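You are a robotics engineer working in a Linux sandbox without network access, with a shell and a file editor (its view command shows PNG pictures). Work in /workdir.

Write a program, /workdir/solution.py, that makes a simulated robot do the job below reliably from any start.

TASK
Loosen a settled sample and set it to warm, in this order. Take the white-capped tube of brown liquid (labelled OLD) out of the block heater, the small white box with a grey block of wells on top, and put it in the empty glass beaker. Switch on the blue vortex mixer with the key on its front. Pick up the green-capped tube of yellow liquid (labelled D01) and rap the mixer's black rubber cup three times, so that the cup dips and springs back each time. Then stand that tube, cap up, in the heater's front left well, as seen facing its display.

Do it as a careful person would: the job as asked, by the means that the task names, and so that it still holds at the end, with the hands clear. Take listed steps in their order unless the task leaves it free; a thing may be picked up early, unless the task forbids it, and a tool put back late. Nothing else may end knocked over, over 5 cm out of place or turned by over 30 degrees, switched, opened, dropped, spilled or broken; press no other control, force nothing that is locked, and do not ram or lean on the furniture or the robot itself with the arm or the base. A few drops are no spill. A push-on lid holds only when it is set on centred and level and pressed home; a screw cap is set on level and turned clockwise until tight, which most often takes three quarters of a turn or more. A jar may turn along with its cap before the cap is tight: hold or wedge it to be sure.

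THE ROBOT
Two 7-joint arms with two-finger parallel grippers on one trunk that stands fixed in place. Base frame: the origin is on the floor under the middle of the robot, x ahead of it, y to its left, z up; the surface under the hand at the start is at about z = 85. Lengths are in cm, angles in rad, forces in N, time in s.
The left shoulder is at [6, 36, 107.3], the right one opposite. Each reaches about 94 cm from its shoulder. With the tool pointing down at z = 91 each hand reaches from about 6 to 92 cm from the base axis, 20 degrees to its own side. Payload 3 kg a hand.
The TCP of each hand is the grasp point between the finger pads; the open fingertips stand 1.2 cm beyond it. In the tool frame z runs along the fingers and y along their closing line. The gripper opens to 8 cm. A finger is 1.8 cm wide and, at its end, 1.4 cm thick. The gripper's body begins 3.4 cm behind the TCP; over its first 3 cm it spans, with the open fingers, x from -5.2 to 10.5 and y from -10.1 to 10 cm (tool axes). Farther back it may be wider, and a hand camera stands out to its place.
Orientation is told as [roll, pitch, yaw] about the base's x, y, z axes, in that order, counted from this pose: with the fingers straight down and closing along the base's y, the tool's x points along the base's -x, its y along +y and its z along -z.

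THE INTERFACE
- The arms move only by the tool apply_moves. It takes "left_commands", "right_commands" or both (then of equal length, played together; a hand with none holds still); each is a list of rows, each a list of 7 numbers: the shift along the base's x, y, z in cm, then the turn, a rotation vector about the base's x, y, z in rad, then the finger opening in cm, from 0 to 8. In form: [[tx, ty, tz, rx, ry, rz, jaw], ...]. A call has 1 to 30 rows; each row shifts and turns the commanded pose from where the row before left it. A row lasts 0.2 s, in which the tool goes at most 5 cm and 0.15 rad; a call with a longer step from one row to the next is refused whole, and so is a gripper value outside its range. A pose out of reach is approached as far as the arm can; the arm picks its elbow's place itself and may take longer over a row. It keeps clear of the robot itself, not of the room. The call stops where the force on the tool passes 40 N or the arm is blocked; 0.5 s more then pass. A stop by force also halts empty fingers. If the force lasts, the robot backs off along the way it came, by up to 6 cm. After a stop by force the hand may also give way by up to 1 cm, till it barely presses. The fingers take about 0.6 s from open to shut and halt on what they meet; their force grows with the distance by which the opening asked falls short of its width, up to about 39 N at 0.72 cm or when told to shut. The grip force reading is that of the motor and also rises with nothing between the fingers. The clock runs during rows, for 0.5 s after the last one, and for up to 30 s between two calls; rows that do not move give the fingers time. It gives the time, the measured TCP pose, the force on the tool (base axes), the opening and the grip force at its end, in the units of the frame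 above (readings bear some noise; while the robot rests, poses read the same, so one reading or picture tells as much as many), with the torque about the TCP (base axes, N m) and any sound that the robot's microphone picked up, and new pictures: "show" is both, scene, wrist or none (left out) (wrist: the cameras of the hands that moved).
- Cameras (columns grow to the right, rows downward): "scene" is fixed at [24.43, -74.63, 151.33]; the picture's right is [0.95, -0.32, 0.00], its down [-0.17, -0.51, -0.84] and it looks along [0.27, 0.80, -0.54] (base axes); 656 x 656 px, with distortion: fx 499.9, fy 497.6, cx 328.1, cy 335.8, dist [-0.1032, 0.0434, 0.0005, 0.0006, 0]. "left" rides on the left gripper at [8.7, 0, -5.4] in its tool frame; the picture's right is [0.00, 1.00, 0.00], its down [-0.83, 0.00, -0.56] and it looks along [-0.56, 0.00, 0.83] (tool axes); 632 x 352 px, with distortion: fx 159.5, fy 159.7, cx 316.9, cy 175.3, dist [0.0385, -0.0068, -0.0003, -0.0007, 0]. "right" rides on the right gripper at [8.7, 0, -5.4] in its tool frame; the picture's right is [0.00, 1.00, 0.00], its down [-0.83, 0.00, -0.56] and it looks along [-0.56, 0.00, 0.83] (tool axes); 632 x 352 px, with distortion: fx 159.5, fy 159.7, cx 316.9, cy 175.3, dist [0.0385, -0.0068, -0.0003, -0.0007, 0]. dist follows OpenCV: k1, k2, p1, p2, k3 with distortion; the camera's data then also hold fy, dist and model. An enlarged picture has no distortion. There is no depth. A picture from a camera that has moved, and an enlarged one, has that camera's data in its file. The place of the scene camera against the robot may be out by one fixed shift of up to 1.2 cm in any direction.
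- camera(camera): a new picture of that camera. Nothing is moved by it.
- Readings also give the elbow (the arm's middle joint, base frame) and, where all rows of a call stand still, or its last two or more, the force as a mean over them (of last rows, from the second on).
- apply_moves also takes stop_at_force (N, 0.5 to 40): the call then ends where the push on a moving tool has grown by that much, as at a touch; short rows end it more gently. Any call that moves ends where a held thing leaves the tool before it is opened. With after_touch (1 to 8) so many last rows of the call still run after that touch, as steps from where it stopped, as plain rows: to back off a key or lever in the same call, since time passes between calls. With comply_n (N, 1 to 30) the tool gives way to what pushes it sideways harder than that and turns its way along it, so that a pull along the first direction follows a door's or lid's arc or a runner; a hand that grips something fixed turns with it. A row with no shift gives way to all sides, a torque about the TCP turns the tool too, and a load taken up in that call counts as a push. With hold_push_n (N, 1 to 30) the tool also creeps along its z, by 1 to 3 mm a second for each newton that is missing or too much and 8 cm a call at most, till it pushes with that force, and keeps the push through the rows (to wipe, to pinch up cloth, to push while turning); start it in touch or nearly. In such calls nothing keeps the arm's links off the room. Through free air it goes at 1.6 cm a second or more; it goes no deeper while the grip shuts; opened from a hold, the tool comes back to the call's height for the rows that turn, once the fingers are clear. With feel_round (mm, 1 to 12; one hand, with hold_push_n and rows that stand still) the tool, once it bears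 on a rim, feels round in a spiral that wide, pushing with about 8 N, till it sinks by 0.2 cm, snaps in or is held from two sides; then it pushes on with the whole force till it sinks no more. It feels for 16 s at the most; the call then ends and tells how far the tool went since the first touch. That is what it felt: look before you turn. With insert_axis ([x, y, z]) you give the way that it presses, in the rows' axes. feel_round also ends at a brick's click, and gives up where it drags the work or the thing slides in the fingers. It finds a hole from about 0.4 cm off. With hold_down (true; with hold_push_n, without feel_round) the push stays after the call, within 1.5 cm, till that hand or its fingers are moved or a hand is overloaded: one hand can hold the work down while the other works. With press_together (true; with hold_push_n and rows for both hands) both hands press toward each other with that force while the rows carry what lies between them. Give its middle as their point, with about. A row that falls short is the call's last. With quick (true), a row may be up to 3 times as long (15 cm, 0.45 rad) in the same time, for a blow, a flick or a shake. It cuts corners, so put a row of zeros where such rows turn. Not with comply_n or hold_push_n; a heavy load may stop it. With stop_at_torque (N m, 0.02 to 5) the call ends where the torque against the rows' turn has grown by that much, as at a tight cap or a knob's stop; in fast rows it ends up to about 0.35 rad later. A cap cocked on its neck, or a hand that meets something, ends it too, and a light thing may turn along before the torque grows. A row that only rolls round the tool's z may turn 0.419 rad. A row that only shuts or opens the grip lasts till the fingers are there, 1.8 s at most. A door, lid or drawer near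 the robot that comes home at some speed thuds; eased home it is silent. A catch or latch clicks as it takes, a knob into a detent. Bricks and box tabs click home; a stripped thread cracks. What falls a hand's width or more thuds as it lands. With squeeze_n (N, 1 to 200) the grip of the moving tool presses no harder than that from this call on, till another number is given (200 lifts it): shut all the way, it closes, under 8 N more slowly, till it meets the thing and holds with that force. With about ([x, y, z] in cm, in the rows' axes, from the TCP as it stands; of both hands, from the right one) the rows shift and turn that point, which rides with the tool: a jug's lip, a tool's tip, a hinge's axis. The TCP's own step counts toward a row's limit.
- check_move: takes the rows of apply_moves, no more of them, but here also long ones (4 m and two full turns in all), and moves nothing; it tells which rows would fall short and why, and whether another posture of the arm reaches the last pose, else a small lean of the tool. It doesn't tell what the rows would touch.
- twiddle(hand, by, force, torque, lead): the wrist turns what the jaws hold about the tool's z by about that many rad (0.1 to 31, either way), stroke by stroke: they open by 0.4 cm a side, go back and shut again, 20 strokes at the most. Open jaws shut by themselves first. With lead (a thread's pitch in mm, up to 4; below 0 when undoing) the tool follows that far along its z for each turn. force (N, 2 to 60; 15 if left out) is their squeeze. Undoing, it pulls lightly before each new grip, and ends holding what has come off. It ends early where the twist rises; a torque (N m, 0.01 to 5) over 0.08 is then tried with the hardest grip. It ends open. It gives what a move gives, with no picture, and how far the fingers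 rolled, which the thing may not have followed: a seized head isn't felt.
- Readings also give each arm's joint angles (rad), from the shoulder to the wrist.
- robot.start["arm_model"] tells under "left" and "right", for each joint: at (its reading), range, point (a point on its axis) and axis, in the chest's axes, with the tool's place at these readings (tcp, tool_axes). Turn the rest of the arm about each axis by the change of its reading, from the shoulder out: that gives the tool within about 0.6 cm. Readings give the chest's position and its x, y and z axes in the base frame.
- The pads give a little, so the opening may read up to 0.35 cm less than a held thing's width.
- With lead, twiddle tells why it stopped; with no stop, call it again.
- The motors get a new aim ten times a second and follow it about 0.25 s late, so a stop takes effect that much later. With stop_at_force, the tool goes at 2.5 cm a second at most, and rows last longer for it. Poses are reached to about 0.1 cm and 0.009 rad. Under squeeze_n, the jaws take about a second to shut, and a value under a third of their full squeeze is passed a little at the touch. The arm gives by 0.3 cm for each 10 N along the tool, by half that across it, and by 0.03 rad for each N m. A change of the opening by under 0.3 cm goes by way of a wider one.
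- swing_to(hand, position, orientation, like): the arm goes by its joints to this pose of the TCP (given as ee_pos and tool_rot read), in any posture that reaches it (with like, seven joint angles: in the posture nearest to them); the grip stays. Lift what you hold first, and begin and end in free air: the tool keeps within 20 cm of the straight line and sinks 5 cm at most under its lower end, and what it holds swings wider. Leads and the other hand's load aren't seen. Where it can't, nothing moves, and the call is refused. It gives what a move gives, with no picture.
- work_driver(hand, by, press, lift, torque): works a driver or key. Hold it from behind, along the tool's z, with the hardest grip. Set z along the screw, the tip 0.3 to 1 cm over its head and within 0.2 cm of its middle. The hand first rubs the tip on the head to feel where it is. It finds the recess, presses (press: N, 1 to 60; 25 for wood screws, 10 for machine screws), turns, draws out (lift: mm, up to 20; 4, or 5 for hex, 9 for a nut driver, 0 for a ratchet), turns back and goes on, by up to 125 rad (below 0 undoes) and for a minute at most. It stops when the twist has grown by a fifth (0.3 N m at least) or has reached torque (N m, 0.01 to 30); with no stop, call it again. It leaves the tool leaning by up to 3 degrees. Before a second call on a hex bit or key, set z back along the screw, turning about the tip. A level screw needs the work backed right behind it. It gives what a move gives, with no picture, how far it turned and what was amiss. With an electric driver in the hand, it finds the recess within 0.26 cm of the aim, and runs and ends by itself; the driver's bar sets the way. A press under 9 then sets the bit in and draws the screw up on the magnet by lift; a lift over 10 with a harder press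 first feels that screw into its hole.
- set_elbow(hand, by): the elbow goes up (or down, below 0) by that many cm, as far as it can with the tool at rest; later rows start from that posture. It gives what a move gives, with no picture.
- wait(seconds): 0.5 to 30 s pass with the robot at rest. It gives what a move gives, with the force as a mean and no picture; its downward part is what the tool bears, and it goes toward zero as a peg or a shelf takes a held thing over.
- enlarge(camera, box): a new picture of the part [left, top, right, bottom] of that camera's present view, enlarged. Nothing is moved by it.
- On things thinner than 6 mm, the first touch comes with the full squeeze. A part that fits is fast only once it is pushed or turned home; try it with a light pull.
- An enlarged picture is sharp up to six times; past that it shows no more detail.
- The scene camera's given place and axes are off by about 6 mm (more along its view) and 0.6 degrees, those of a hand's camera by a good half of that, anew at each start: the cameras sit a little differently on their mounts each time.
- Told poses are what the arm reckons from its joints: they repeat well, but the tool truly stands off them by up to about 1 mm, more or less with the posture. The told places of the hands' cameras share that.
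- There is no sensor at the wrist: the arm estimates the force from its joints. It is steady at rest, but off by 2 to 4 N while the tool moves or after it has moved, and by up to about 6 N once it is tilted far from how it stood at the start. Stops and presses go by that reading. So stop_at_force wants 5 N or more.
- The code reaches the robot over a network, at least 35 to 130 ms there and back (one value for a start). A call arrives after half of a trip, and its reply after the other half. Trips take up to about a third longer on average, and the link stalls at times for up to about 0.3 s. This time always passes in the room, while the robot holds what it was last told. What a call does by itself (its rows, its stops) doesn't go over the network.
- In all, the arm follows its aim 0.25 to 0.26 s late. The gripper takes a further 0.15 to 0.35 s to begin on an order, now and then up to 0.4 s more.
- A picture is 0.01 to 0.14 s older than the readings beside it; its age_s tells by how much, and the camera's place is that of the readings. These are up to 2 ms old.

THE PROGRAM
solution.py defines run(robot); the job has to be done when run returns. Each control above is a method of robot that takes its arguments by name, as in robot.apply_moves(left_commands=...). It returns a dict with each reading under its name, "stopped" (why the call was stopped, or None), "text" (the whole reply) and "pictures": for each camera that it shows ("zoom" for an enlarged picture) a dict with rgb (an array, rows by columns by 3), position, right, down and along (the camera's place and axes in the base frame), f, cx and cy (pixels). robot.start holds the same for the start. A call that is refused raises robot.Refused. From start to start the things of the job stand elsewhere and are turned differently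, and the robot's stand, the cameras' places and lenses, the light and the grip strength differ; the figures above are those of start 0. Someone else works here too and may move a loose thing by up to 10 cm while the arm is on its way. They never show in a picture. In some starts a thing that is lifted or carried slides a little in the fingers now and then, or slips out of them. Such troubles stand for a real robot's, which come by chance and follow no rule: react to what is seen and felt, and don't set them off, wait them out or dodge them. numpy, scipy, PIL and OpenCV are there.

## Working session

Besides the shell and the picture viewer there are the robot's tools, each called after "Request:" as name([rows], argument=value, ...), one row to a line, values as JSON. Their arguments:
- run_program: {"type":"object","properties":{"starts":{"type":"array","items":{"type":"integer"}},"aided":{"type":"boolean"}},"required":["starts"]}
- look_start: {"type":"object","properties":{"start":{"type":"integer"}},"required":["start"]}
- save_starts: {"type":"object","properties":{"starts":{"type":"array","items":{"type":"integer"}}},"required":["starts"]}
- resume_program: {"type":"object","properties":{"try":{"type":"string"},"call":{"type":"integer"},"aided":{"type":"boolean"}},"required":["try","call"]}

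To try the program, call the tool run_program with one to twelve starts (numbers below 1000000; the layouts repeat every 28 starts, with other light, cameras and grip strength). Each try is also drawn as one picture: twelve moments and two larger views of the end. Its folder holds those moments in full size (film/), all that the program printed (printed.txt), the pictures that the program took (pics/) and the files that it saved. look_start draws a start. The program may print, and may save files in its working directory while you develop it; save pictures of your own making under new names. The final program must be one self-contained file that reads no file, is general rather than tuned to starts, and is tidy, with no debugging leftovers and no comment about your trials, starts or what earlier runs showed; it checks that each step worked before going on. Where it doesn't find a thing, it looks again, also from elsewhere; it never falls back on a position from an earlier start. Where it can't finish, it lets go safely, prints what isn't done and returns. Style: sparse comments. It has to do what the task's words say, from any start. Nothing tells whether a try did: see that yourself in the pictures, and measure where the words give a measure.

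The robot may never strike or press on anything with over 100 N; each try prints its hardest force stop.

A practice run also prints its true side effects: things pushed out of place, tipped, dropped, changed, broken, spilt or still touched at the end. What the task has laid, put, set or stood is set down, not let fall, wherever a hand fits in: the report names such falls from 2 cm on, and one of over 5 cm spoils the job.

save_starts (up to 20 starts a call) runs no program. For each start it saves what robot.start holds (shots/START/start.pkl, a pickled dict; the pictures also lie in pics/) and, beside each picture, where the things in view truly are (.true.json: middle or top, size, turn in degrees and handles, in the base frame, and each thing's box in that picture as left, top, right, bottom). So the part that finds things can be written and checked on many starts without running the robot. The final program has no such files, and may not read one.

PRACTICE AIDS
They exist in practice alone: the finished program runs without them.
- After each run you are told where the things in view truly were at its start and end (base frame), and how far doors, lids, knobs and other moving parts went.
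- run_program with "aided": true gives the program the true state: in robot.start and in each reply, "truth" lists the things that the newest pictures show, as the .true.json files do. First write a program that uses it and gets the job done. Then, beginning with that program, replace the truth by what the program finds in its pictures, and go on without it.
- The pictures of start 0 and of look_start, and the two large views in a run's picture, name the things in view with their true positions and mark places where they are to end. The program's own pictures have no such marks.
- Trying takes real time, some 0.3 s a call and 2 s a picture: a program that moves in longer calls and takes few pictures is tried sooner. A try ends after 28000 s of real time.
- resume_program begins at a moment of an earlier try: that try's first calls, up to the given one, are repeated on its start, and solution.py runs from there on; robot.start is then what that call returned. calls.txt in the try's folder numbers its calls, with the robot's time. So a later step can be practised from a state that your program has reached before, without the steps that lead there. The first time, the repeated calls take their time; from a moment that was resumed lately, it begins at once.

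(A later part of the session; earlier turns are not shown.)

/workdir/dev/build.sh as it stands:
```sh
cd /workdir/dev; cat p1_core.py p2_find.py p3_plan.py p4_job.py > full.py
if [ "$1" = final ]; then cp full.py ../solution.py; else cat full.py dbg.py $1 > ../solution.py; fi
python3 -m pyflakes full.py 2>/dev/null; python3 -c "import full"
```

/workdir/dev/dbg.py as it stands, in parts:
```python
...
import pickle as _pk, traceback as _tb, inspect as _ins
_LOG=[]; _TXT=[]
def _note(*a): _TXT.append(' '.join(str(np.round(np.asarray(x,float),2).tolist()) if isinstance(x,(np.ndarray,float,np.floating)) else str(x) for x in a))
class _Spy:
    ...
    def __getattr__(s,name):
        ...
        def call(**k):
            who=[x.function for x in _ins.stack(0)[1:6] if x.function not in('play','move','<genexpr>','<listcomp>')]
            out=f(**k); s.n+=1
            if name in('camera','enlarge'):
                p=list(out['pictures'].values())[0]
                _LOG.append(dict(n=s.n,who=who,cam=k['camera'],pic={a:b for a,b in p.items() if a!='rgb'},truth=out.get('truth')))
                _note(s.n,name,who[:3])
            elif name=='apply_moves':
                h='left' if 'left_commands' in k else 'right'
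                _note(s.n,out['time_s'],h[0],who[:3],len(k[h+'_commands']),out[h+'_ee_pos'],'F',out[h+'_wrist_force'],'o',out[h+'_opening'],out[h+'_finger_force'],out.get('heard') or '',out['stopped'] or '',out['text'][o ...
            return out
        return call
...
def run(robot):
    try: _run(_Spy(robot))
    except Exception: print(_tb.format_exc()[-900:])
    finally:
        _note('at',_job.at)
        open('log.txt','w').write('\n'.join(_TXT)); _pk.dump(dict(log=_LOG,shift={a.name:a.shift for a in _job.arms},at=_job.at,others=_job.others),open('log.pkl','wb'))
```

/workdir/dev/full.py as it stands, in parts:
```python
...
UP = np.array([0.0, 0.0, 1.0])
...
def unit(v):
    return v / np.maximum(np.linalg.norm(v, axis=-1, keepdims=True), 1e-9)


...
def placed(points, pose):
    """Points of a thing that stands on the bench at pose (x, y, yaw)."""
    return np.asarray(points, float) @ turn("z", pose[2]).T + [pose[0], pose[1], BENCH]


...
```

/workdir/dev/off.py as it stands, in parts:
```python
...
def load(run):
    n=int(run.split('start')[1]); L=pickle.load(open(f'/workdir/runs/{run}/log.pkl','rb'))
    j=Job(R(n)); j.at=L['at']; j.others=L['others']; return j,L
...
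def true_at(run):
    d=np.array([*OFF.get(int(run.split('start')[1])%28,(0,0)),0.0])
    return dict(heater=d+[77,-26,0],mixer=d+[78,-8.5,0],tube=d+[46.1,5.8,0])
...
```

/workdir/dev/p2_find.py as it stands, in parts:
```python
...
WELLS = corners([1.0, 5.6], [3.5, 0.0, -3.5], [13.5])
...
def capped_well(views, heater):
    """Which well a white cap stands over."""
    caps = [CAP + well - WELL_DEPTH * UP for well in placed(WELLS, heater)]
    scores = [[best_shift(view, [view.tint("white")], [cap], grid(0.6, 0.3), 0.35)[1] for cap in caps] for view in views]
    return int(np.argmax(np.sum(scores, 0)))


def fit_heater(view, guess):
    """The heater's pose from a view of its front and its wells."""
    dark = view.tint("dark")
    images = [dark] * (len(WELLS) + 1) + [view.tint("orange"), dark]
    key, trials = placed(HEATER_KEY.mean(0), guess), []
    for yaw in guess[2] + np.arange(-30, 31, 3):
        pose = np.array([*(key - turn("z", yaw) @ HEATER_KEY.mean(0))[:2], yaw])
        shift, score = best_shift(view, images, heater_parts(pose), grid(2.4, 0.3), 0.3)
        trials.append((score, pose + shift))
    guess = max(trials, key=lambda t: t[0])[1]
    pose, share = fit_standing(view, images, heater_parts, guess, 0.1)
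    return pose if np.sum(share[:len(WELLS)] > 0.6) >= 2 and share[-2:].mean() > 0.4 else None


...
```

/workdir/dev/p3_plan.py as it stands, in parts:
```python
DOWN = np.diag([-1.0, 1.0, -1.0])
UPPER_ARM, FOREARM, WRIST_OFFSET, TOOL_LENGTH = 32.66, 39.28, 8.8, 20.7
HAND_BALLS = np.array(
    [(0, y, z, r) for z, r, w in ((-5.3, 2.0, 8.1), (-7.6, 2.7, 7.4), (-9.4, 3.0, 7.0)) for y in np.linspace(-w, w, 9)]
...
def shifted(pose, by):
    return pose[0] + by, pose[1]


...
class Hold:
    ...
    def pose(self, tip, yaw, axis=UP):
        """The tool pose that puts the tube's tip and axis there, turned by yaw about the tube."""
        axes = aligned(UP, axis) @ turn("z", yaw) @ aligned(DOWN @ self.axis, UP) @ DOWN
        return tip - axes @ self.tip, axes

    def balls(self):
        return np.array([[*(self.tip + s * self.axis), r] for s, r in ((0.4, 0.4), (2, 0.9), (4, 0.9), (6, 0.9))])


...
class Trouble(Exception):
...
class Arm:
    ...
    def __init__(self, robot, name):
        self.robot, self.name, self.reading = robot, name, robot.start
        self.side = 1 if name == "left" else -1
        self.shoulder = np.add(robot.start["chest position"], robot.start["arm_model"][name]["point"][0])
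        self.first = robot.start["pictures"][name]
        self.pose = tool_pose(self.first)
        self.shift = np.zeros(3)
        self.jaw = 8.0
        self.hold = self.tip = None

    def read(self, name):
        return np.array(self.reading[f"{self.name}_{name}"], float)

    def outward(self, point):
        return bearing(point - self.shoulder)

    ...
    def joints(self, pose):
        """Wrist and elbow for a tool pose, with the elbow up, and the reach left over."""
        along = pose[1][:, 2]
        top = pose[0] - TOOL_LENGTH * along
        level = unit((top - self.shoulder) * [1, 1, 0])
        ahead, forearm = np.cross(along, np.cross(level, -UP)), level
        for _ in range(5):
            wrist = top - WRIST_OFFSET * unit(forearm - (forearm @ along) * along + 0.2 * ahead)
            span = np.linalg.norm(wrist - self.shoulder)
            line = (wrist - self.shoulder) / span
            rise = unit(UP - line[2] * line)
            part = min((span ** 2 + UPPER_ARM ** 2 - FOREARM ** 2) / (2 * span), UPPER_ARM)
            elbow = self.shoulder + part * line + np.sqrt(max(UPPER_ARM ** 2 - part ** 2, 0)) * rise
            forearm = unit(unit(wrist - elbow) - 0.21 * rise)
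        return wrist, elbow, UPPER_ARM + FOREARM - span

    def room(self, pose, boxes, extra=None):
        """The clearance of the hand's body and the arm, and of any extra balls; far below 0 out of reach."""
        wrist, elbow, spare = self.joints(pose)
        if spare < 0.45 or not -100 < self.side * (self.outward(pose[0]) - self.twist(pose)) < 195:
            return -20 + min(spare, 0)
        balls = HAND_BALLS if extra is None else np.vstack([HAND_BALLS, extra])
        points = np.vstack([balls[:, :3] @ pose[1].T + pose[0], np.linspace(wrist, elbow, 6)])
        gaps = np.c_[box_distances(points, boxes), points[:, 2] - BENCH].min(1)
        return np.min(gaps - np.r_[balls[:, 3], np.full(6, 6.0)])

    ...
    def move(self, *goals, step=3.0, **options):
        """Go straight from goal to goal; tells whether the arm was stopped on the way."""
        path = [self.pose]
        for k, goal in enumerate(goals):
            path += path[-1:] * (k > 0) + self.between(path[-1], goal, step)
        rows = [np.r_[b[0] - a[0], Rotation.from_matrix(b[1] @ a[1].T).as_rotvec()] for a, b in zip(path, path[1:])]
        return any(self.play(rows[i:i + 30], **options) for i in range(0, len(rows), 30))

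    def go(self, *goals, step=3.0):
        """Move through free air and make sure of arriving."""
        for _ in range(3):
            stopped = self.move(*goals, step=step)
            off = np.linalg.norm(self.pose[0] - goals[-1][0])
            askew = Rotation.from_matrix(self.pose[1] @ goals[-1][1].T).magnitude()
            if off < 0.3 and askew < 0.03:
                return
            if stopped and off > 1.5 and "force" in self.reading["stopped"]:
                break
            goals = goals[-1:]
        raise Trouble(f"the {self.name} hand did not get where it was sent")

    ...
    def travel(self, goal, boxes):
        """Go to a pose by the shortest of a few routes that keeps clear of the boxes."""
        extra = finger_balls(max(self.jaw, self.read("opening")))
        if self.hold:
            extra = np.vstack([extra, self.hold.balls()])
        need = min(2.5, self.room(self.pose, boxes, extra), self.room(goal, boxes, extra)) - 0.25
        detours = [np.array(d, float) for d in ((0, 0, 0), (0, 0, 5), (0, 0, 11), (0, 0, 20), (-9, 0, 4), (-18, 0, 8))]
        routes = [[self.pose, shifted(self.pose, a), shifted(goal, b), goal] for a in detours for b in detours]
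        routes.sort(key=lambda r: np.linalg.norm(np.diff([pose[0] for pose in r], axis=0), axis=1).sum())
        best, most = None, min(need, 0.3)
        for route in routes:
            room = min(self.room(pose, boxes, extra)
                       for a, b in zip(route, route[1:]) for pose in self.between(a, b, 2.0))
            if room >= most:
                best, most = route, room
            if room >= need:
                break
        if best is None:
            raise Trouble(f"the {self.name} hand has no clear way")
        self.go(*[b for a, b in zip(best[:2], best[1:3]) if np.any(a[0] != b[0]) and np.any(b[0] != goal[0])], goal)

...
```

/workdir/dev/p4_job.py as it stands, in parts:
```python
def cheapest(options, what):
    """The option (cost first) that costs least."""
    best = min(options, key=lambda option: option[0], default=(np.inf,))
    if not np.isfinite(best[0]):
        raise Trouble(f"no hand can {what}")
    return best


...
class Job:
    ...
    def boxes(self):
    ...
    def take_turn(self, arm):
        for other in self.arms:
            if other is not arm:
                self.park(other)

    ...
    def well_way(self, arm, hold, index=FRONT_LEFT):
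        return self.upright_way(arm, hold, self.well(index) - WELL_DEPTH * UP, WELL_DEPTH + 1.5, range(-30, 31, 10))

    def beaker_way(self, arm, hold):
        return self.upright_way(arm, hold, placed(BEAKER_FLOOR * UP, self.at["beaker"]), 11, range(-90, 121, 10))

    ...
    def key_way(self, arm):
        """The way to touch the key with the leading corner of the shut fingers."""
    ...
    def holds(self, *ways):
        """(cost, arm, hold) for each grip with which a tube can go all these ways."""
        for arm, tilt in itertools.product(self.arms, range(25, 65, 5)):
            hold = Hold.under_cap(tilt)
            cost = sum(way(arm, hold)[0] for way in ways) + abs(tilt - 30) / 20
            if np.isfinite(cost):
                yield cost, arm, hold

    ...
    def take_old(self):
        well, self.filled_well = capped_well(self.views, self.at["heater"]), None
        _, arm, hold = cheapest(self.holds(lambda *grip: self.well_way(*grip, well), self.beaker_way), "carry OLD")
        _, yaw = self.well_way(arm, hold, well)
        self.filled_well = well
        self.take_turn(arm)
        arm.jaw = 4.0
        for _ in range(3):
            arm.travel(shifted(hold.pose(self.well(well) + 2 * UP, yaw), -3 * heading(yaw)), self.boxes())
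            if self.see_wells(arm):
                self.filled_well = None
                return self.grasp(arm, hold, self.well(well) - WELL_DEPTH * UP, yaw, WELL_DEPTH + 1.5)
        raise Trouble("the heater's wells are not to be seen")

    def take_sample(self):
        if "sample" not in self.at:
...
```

View /workdir/dev/m.png

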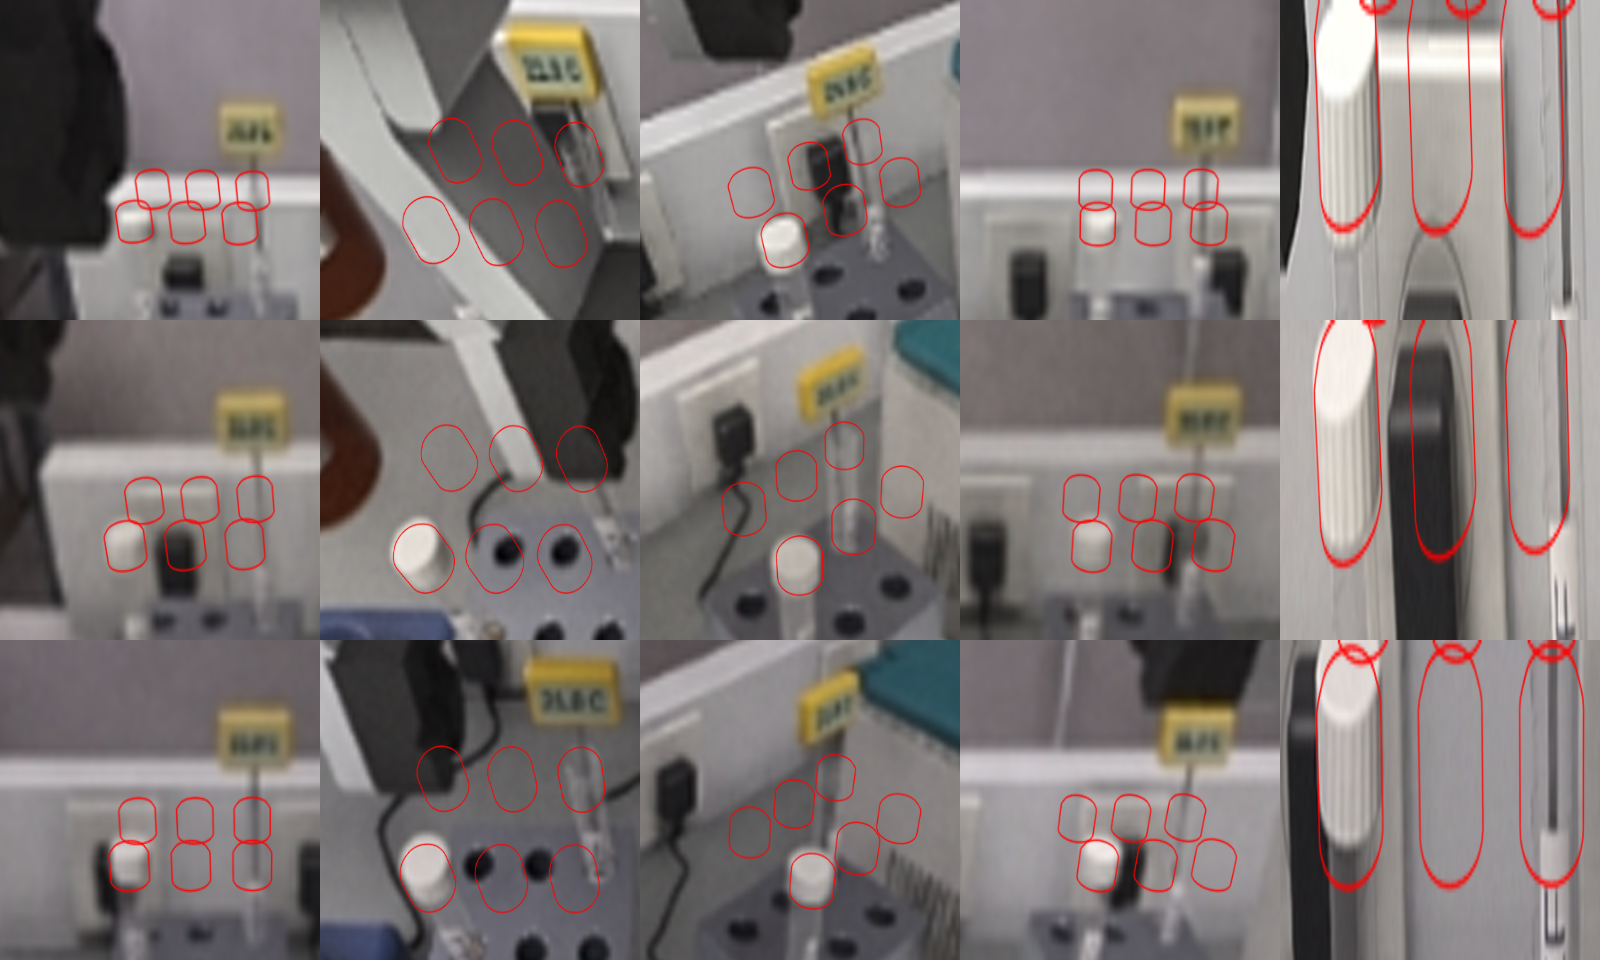

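```bash
cd /workdir; cat runs/01[3-9]*/log.txt runs/02*/log.txt | grep -E "^[0-9]+ [0-9.]+ [lr] " | sed -E 's/.* o [0-9.]+ [0-9.-]+ //' | sed -E 's/[0-9]+(\.[0-9]+)?/N/g' | sort | uniq -c | sort -rn | cut -c1-260 | head -30; grep -l "blocked" runs/01[3-9]*/log.txt; grep -h "blocked" runs/01[3-9]*/log.txt | cut -c1-200 | head -30
```

```text
   2659   []
    144 click  
     61  stopped in row N (right hand): the force on the tool changed by as much as was asked; the commanded pose now lies on the row's line, as far along as the tool got 
     18 thud  
     12   ['hardest press of base, trunk or arm so far: N N', 'stops so far: N']
      7  stopped in row N (left hand): the arm was blocked (forearm on something outside); the commanded pose is now the measured one 
      3 thud, thud  
      1 thud, thud, thud  
      1 click, click  
runs/019_start2009/log.txt
46 65.5 l ['go', 'travel'] 5 [72.87, -3.82, 88.67] F [-0.8, -0.4, -0.6] o 0.0 14.7  stopped in row 5 (left hand): the arm was blocked (forearm on something outside); the commanded pose is now the meas
48 67.1 l ['go', 'travel'] 1 [73.02, -4.17, 88.9] F [-0.4, -2.3, -0.6] o 0.0 14.8  stopped in row 1 (left hand): the arm was blocked (forearm on something outside); the commanded pose is now the measu
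52 72.4 l ['go', 'travel'] 1 [73.01, -4.16, 88.99] F [1.0, -0.8, -0.2] o 0.0 15.5  stopped in row 1 (left hand): the arm was blocked (forearm on something outside); the commanded pose is now the measu
57 78.4 l ['go', 'travel'] 5 [72.95, -4.03, 88.79] F [0.2, -0.4, -1.2] o 0.0 15.0  stopped in row 5 (left hand): the arm was blocked (forearm on something outside); the commanded pose is now the measu
59 80.1 l ['go', 'travel'] 1 [73.09, -4.03, 88.91] F [1.2, -0.7, -1.3] o 0.0 15.3  stopped in row 1 (left hand): the arm was blocked (forearm on something outside); the commanded pose is now the measu
62 84.6 l ['go', 'travel'] 5 [72.87, -4.04, 88.74] F [1.3, -0.8, 0.8] o 0.0 14.5  stopped in row 5 (left hand): the arm was blocked (forearm on something outside); the commanded pose is now the measur
64 86.3 l ['go', 'travel'] 1 [73.07, -4.04, 88.93] F [0.8, -0.7, 1.4] o 0.0 15.1  stopped in row 1 (left hand): the arm was blocked (forearm on something outside); the commanded pose is now the measurcat: 'runs/02*/log.txt': No such file or directory
```

```bash
cd /workdir/dev; for f in p2_find p3_plan p4_job; do cp $f.py $f.bak3; done; python3 - <<'E'
import re
def sub(f,a,b):
    s=open(f).read(); assert s.count(a)==1,(f,a,s.count(a)); open(f,'w').write(s.replace(a,b))
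f='p3_plan.py'
sub(f,'''UPPER_ARM, FOREARM, WRIST_OFFSET, TOOL_LENGTH = 32.66, 39.28, 8.8, 20.7
''','''UPPER_ARM, FOREARM, FOLDED = 32.66, 39.28, 22.5
WRIST_OFFSET, WRIST_BULGE, TOOL_LENGTH = 8.8, 8.5, 20.7
''')
sub(f,'''        self.jaw = 8.0
        self.hold = self.tip = None
''','''        self.jaw, self.girth = 8.0, 6.0
        self.hold = self.tip = None
''')
sub(f,'''        """Wrist and elbow for a tool pose, with the elbow up, and the reach left over."""''',
'''        """Wrist (with the bulge at its side) and elbow for a tool pose, elbow up, and the play left in the elbow."""''')
sub(f,'''        return wrist, elbow, UPPER_ARM + FOREARM - span
''','''        bulge = wrist + WRIST_BULGE * unit(np.cross(along, top - wrist))
        return [wrist, bulge], elbow, min(UPPER_ARM + FOREARM - span, span - FOLDED)
''')
sub(f,'''        points = np.vstack([balls[:, :3] @ pose[1].T + pose[0], np.linspace(wrist, elbow, 6)])
''','''        points = np.vstack([balls[:, :3] @ pose[1].T + pose[0], *np.linspace(wrist, elbow, 6)])
''')
sub(f,'''np.full(6, 6.0)])''','''np.full(12, self.girth)])''')
sub(f,'''            stopped = self.move(*goals, step=step)
            off = np.linalg.norm(self.pose[0] - goals[-1][0])
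            askew = Rotation.from_matrix(self.pose[1] @ goals[-1][1].T).magnitude()
            if off < 0.3 and askew < 0.03:
                return
            if stopped and off > 1.5 and "force" in self.reading["stopped"]:
                break
            goals = goals[-1:]
''','''            if self.move(*goals, step=step):
                self.girth += 1.0 * ("blocked" in self.reading["stopped"])
                raise Trouble(f"the {self.name} arm has met something")
            off = np.linalg.norm(self.pose[0] - goals[-1][0])
            askew = Rotation.from_matrix(self.pose[1] @ goals[-1][1].T).magnitude()
            if off < 0.3 and askew < 0.03:
                return
            goals = goals[-1:]
''')
sub(f,'''        need = min(2.5, self.room''','''        way_out = next((z for z in range(20) if self.room(shifted(self.pose, z * UP), boxes, extra) > -0.5), 0)
        if way_out:
            self.go(shifted(self.pose, way_out * UP), step=1.5)
        need = min(2.5, self.room''')
f='p2_find.py'
sub(f,'''np.argmax(np.sum(scores, 0))''','''np.argmax(np.sum(np.power(scores, 3), 0))''')
sub(f,'''np.sum(share[:len(WELLS)] > 0.6) >= 2 and share[-2:].mean() > 0.4''','''np.sum(share[:len(WELLS)] > 0.8) >= 2 and share[-2:].mean() > 0.55''')
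f='p4_job.py'
sub(f,'''        well, self.filled_well = capped_well(self.views, self.at["heater"]), None
        _, arm, hold = cheapest(self.holds(lambda *grip: self.well_way(*grip, well), self.beaker_way), "carry OLD")
        _, yaw = self.well_way(arm, hold, well)
        self.filled_well = well
        self.take_turn(arm)
        arm.jaw = 4.0
        for _ in range(3):
            arm.travel(''','''        for _ in range(3):
            well, self.filled_well = capped_well(self.views, self.at["heater"]), None
            _, arm, hold = cheapest(self.holds(lambda *grip: self.well_way(*grip, well), self.beaker_way), "carry OLD")
            _, yaw = self.well_way(arm, hold, well)
            self.filled_well = well
            self.take_turn(arm)
            arm.jaw = 4.0
            arm.travel(''')
f='dbg.py'
sub(f,'''                h='left' if 'left_commands' in k else 'right'
''','''                h='left' if 'left_commands' in k else 'right'
                _ARM.append(dict(n=s.n,who=who,h=h,q=out[h+'_joint angles'],elbow=out[h+'_elbow'],pos=out[h+'_ee_pos'],rot=out[h+'_tool_rot'],boxes=_job.boxes()))
''')
sub(f,"_LOG=[]; _TXT=[]","_LOG=[]; _TXT=[]; _ARM=[]")
sub(f,"dict(log=_LOG,","dict(log=_LOG,arm=_ARM,")
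E
sh build.sh; cat > a2.py <<'E'
from off import *
seen=set()
for d in sorted(glob.glob('../runs/01[6-9]_*/log.pkl'))[::-1]:
    run=d.split('/')[2]; n=int(run.split('start')[1])%28
    if n in seen or run[:3] in('017','018'): continue
    seen.add(n); j,L=load(run); j.at['sample']=true_at(run)['tube']
    if 'beaker' not in j.at: continue
    out=[]
    def ch(o):
        try: return cheapest(o,'x')
        except Trouble: return None
    r=ch(j.holds(j.well_way,j.beaker_way)); 
    if r: out.append(('old',round(r[0],1),r[1].name,round(float(np.degrees(np.arcsin(-r[2].axis[0])))),round(j.beaker_way(r[1],r[2])[1]-r[1].outward(placed(UP,j.at['beaker'])))))
    j.beaker_filled=True
    for a in j.arms:
        c,p=j.key_way(a); out.append((a.name[0],round(c,1),Rotation.from_matrix(p[1]@DOWN).as_euler('xyz',degrees=True).round().astype(int).tolist()))
    r=ch(j.holds(j.rack_way,j.cup_way,j.well_way))
    if r: out.append(('d01',round(r[0],1),r[1].name,round(float(np.degrees(np.arcsin(-r[2].axis[0]))))))
    print(n,j.at['beaker'][:2],str(out).replace('np.float64',''))
E
python3 a2.py
```

```text
24 [ 62.92 -19.06] [('old', (3.5), 'right', 50, 0), ('r', (8.8), [14, -32, -20]), ('l', (3.3), [-7, -24, -10]), ('d01', (7.9), 'right', 50)]
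23 [ 50.59 -27.73] [('old', (0.0), 'right', 30, 0), ('r', (4.1), [-7, -16, 30]), ('l', (3.8), [14, -24, -30]), ('d01', (0.0), 'right', 30)]
22 [ 53.08 -27.4 ] [('old', (0.0), 'right', 30, 0), ('r', (4.1), [-7, -16, 30]), ('l', (3.8), [14, -24, -30]), ('d01', (0.0), 'right', 30)]
21 [50.71 -1.84] [('old', (0.0), 'right', 30, 0), ('r', (3.9), [-7, -20, 20]), ('l', (4.5), [7, -16, -30]), ('d01', (2.7), 'right', 25)]
20 [ 56.83 -19.15] [('old', (0.1), 'left', 30, -10), ('r', (4.1), [-14, -24, 30]), ('l', (3.3), [-7, -24, -10]), ('d01', (0.1), 'right', 30)]
19 [ 52.06 -14.62] [('old', (0.0), 'right', 30, 0), ('r', (3.9), [-7, -24, -10]), ('l', (4.2), [7, -16, -30]), ('d01', (0.0), 'right', 30)]
18 [ 43.33 -12.46] [('old', (0.0), 'right', 30, 0), ('r', (3.7), [-7, -24, -10]), ('l', (4.1), [7, -16, -30]), ('d01', (2.2), 'right', 25)]
17 [ 43.63 -36.43] [('old', (1.4), 'right', 30, -50), ('r', (3.7), [-14, -24, 31]), ('l', (3.8), [14, -24, -29]), ('d01', (0.0), 'right', 30)]
16 [ 51.07 -17.14] [('old', (0.0), 'right', 30, 0), ('r', (4.4), [-7, -20, 30]), ('l', (4.1), [7, -16, -30]), ('d01', (0.0), 'right', 30)]
15 [ 39.75 -28.1 ] [('old', (2.3), 'right', 30, -90), ('r', (3.9), [-7, -24, -10]), ('l', (4.1), [7, -16, -30]), ('d01', (0.0), 'right', 30)]
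14 [ 46.87 -41.47] [('old', (0.4), 'right', 25, -10), ('r', (4.3), [-7, -20, 30]), ('l', (3.8), [14, -24, -30]), ('d01', (0.0), 'right', 30)]
13 [ 53.89 -15.91] [('old', (0.0), 'right', 30, 0), ('r', (4.1), [-7, -16, 30]), ('l', (3.8), [14, -24, -30]), ('d01', (0.0), 'right', 30)]
12 [ 50.45 -32.16] [('old', (0.0), 'right', 30, 0), ('r', (3.9), [-7, -24, -11]), ('l', (3.8), [14, -24, -31]), ('d01', (0.0), 'right', 30)]
11 [ 52.04 -18.9 ] [('old', (0.0), 'right', 30, 0), ('r', (3.8), [7, -28, -20]), ('l', (3.6), [7, -24, -20]), ('d01', (0.0), 'right', 30)]
10 [ 50.78 -25.35] [('old', (0.0), 'right', 30, 0), ('r', (4.0), [-7, -24, -10]), ('l', (3.8), [14, -24, -30]), ('d01', (0.0), 'right', 30)]
9 [ 41.57 -36.57] [('old', (2.2), 'right', 30, -60), ('r', (3.9), [-7, -24, -10]), ('l', (4.1), [7, -16, -30]), ('d01', (0.0), 'right', 30)]
8 [ 51.96 -34.46] [('old', (0.0), 'right', 30, 0), ('r', (3.8), [-7, -24, -10]), ('l', (3.8), [14, -24, -30]), ('d01', (0.0), 'right', 30)]
7 [ 51.45 -41.12] [('old', (1.1), 'right', 30, -40), ('r', (4.5), [-7, -20, 30]), ('l', (4.0), [14, -24, -30]), ('d01', (0.0), 'right', 30)]
6 [50.09 -3.93] [('old', (0.1), 'right', 30, 10), ('r', (4.4), [-7, -20, 30]), ('l', (4.8), [7, -16, -30]), ('d01', (1.8), 'right', 30)]
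5 [53.33 -5.01] [('old', (0.1), 'right', 30, 10), ('r', (4.4), [-7, -16, 30]), ('l', (6.7), [-7, -16, 30]), ('d01', (0.8), 'right', 30)]
4 [ 54.74 -38.76] [('old', (0.8), 'right', 30, -40), ('r', (4.1), [-7, -16, 29]), ('l', (3.8), [14, -24, -31]), ('d01', (0.0), 'right', 30)]
3 [ 40.59 -16.82] [('old', (0.8), 'right', 30, -40), ('r', (4.6), [-7, -20, 30]), ('l', (3.8), [14, -24, -30]), ('d01', (0.0), 'right', 30)]
```

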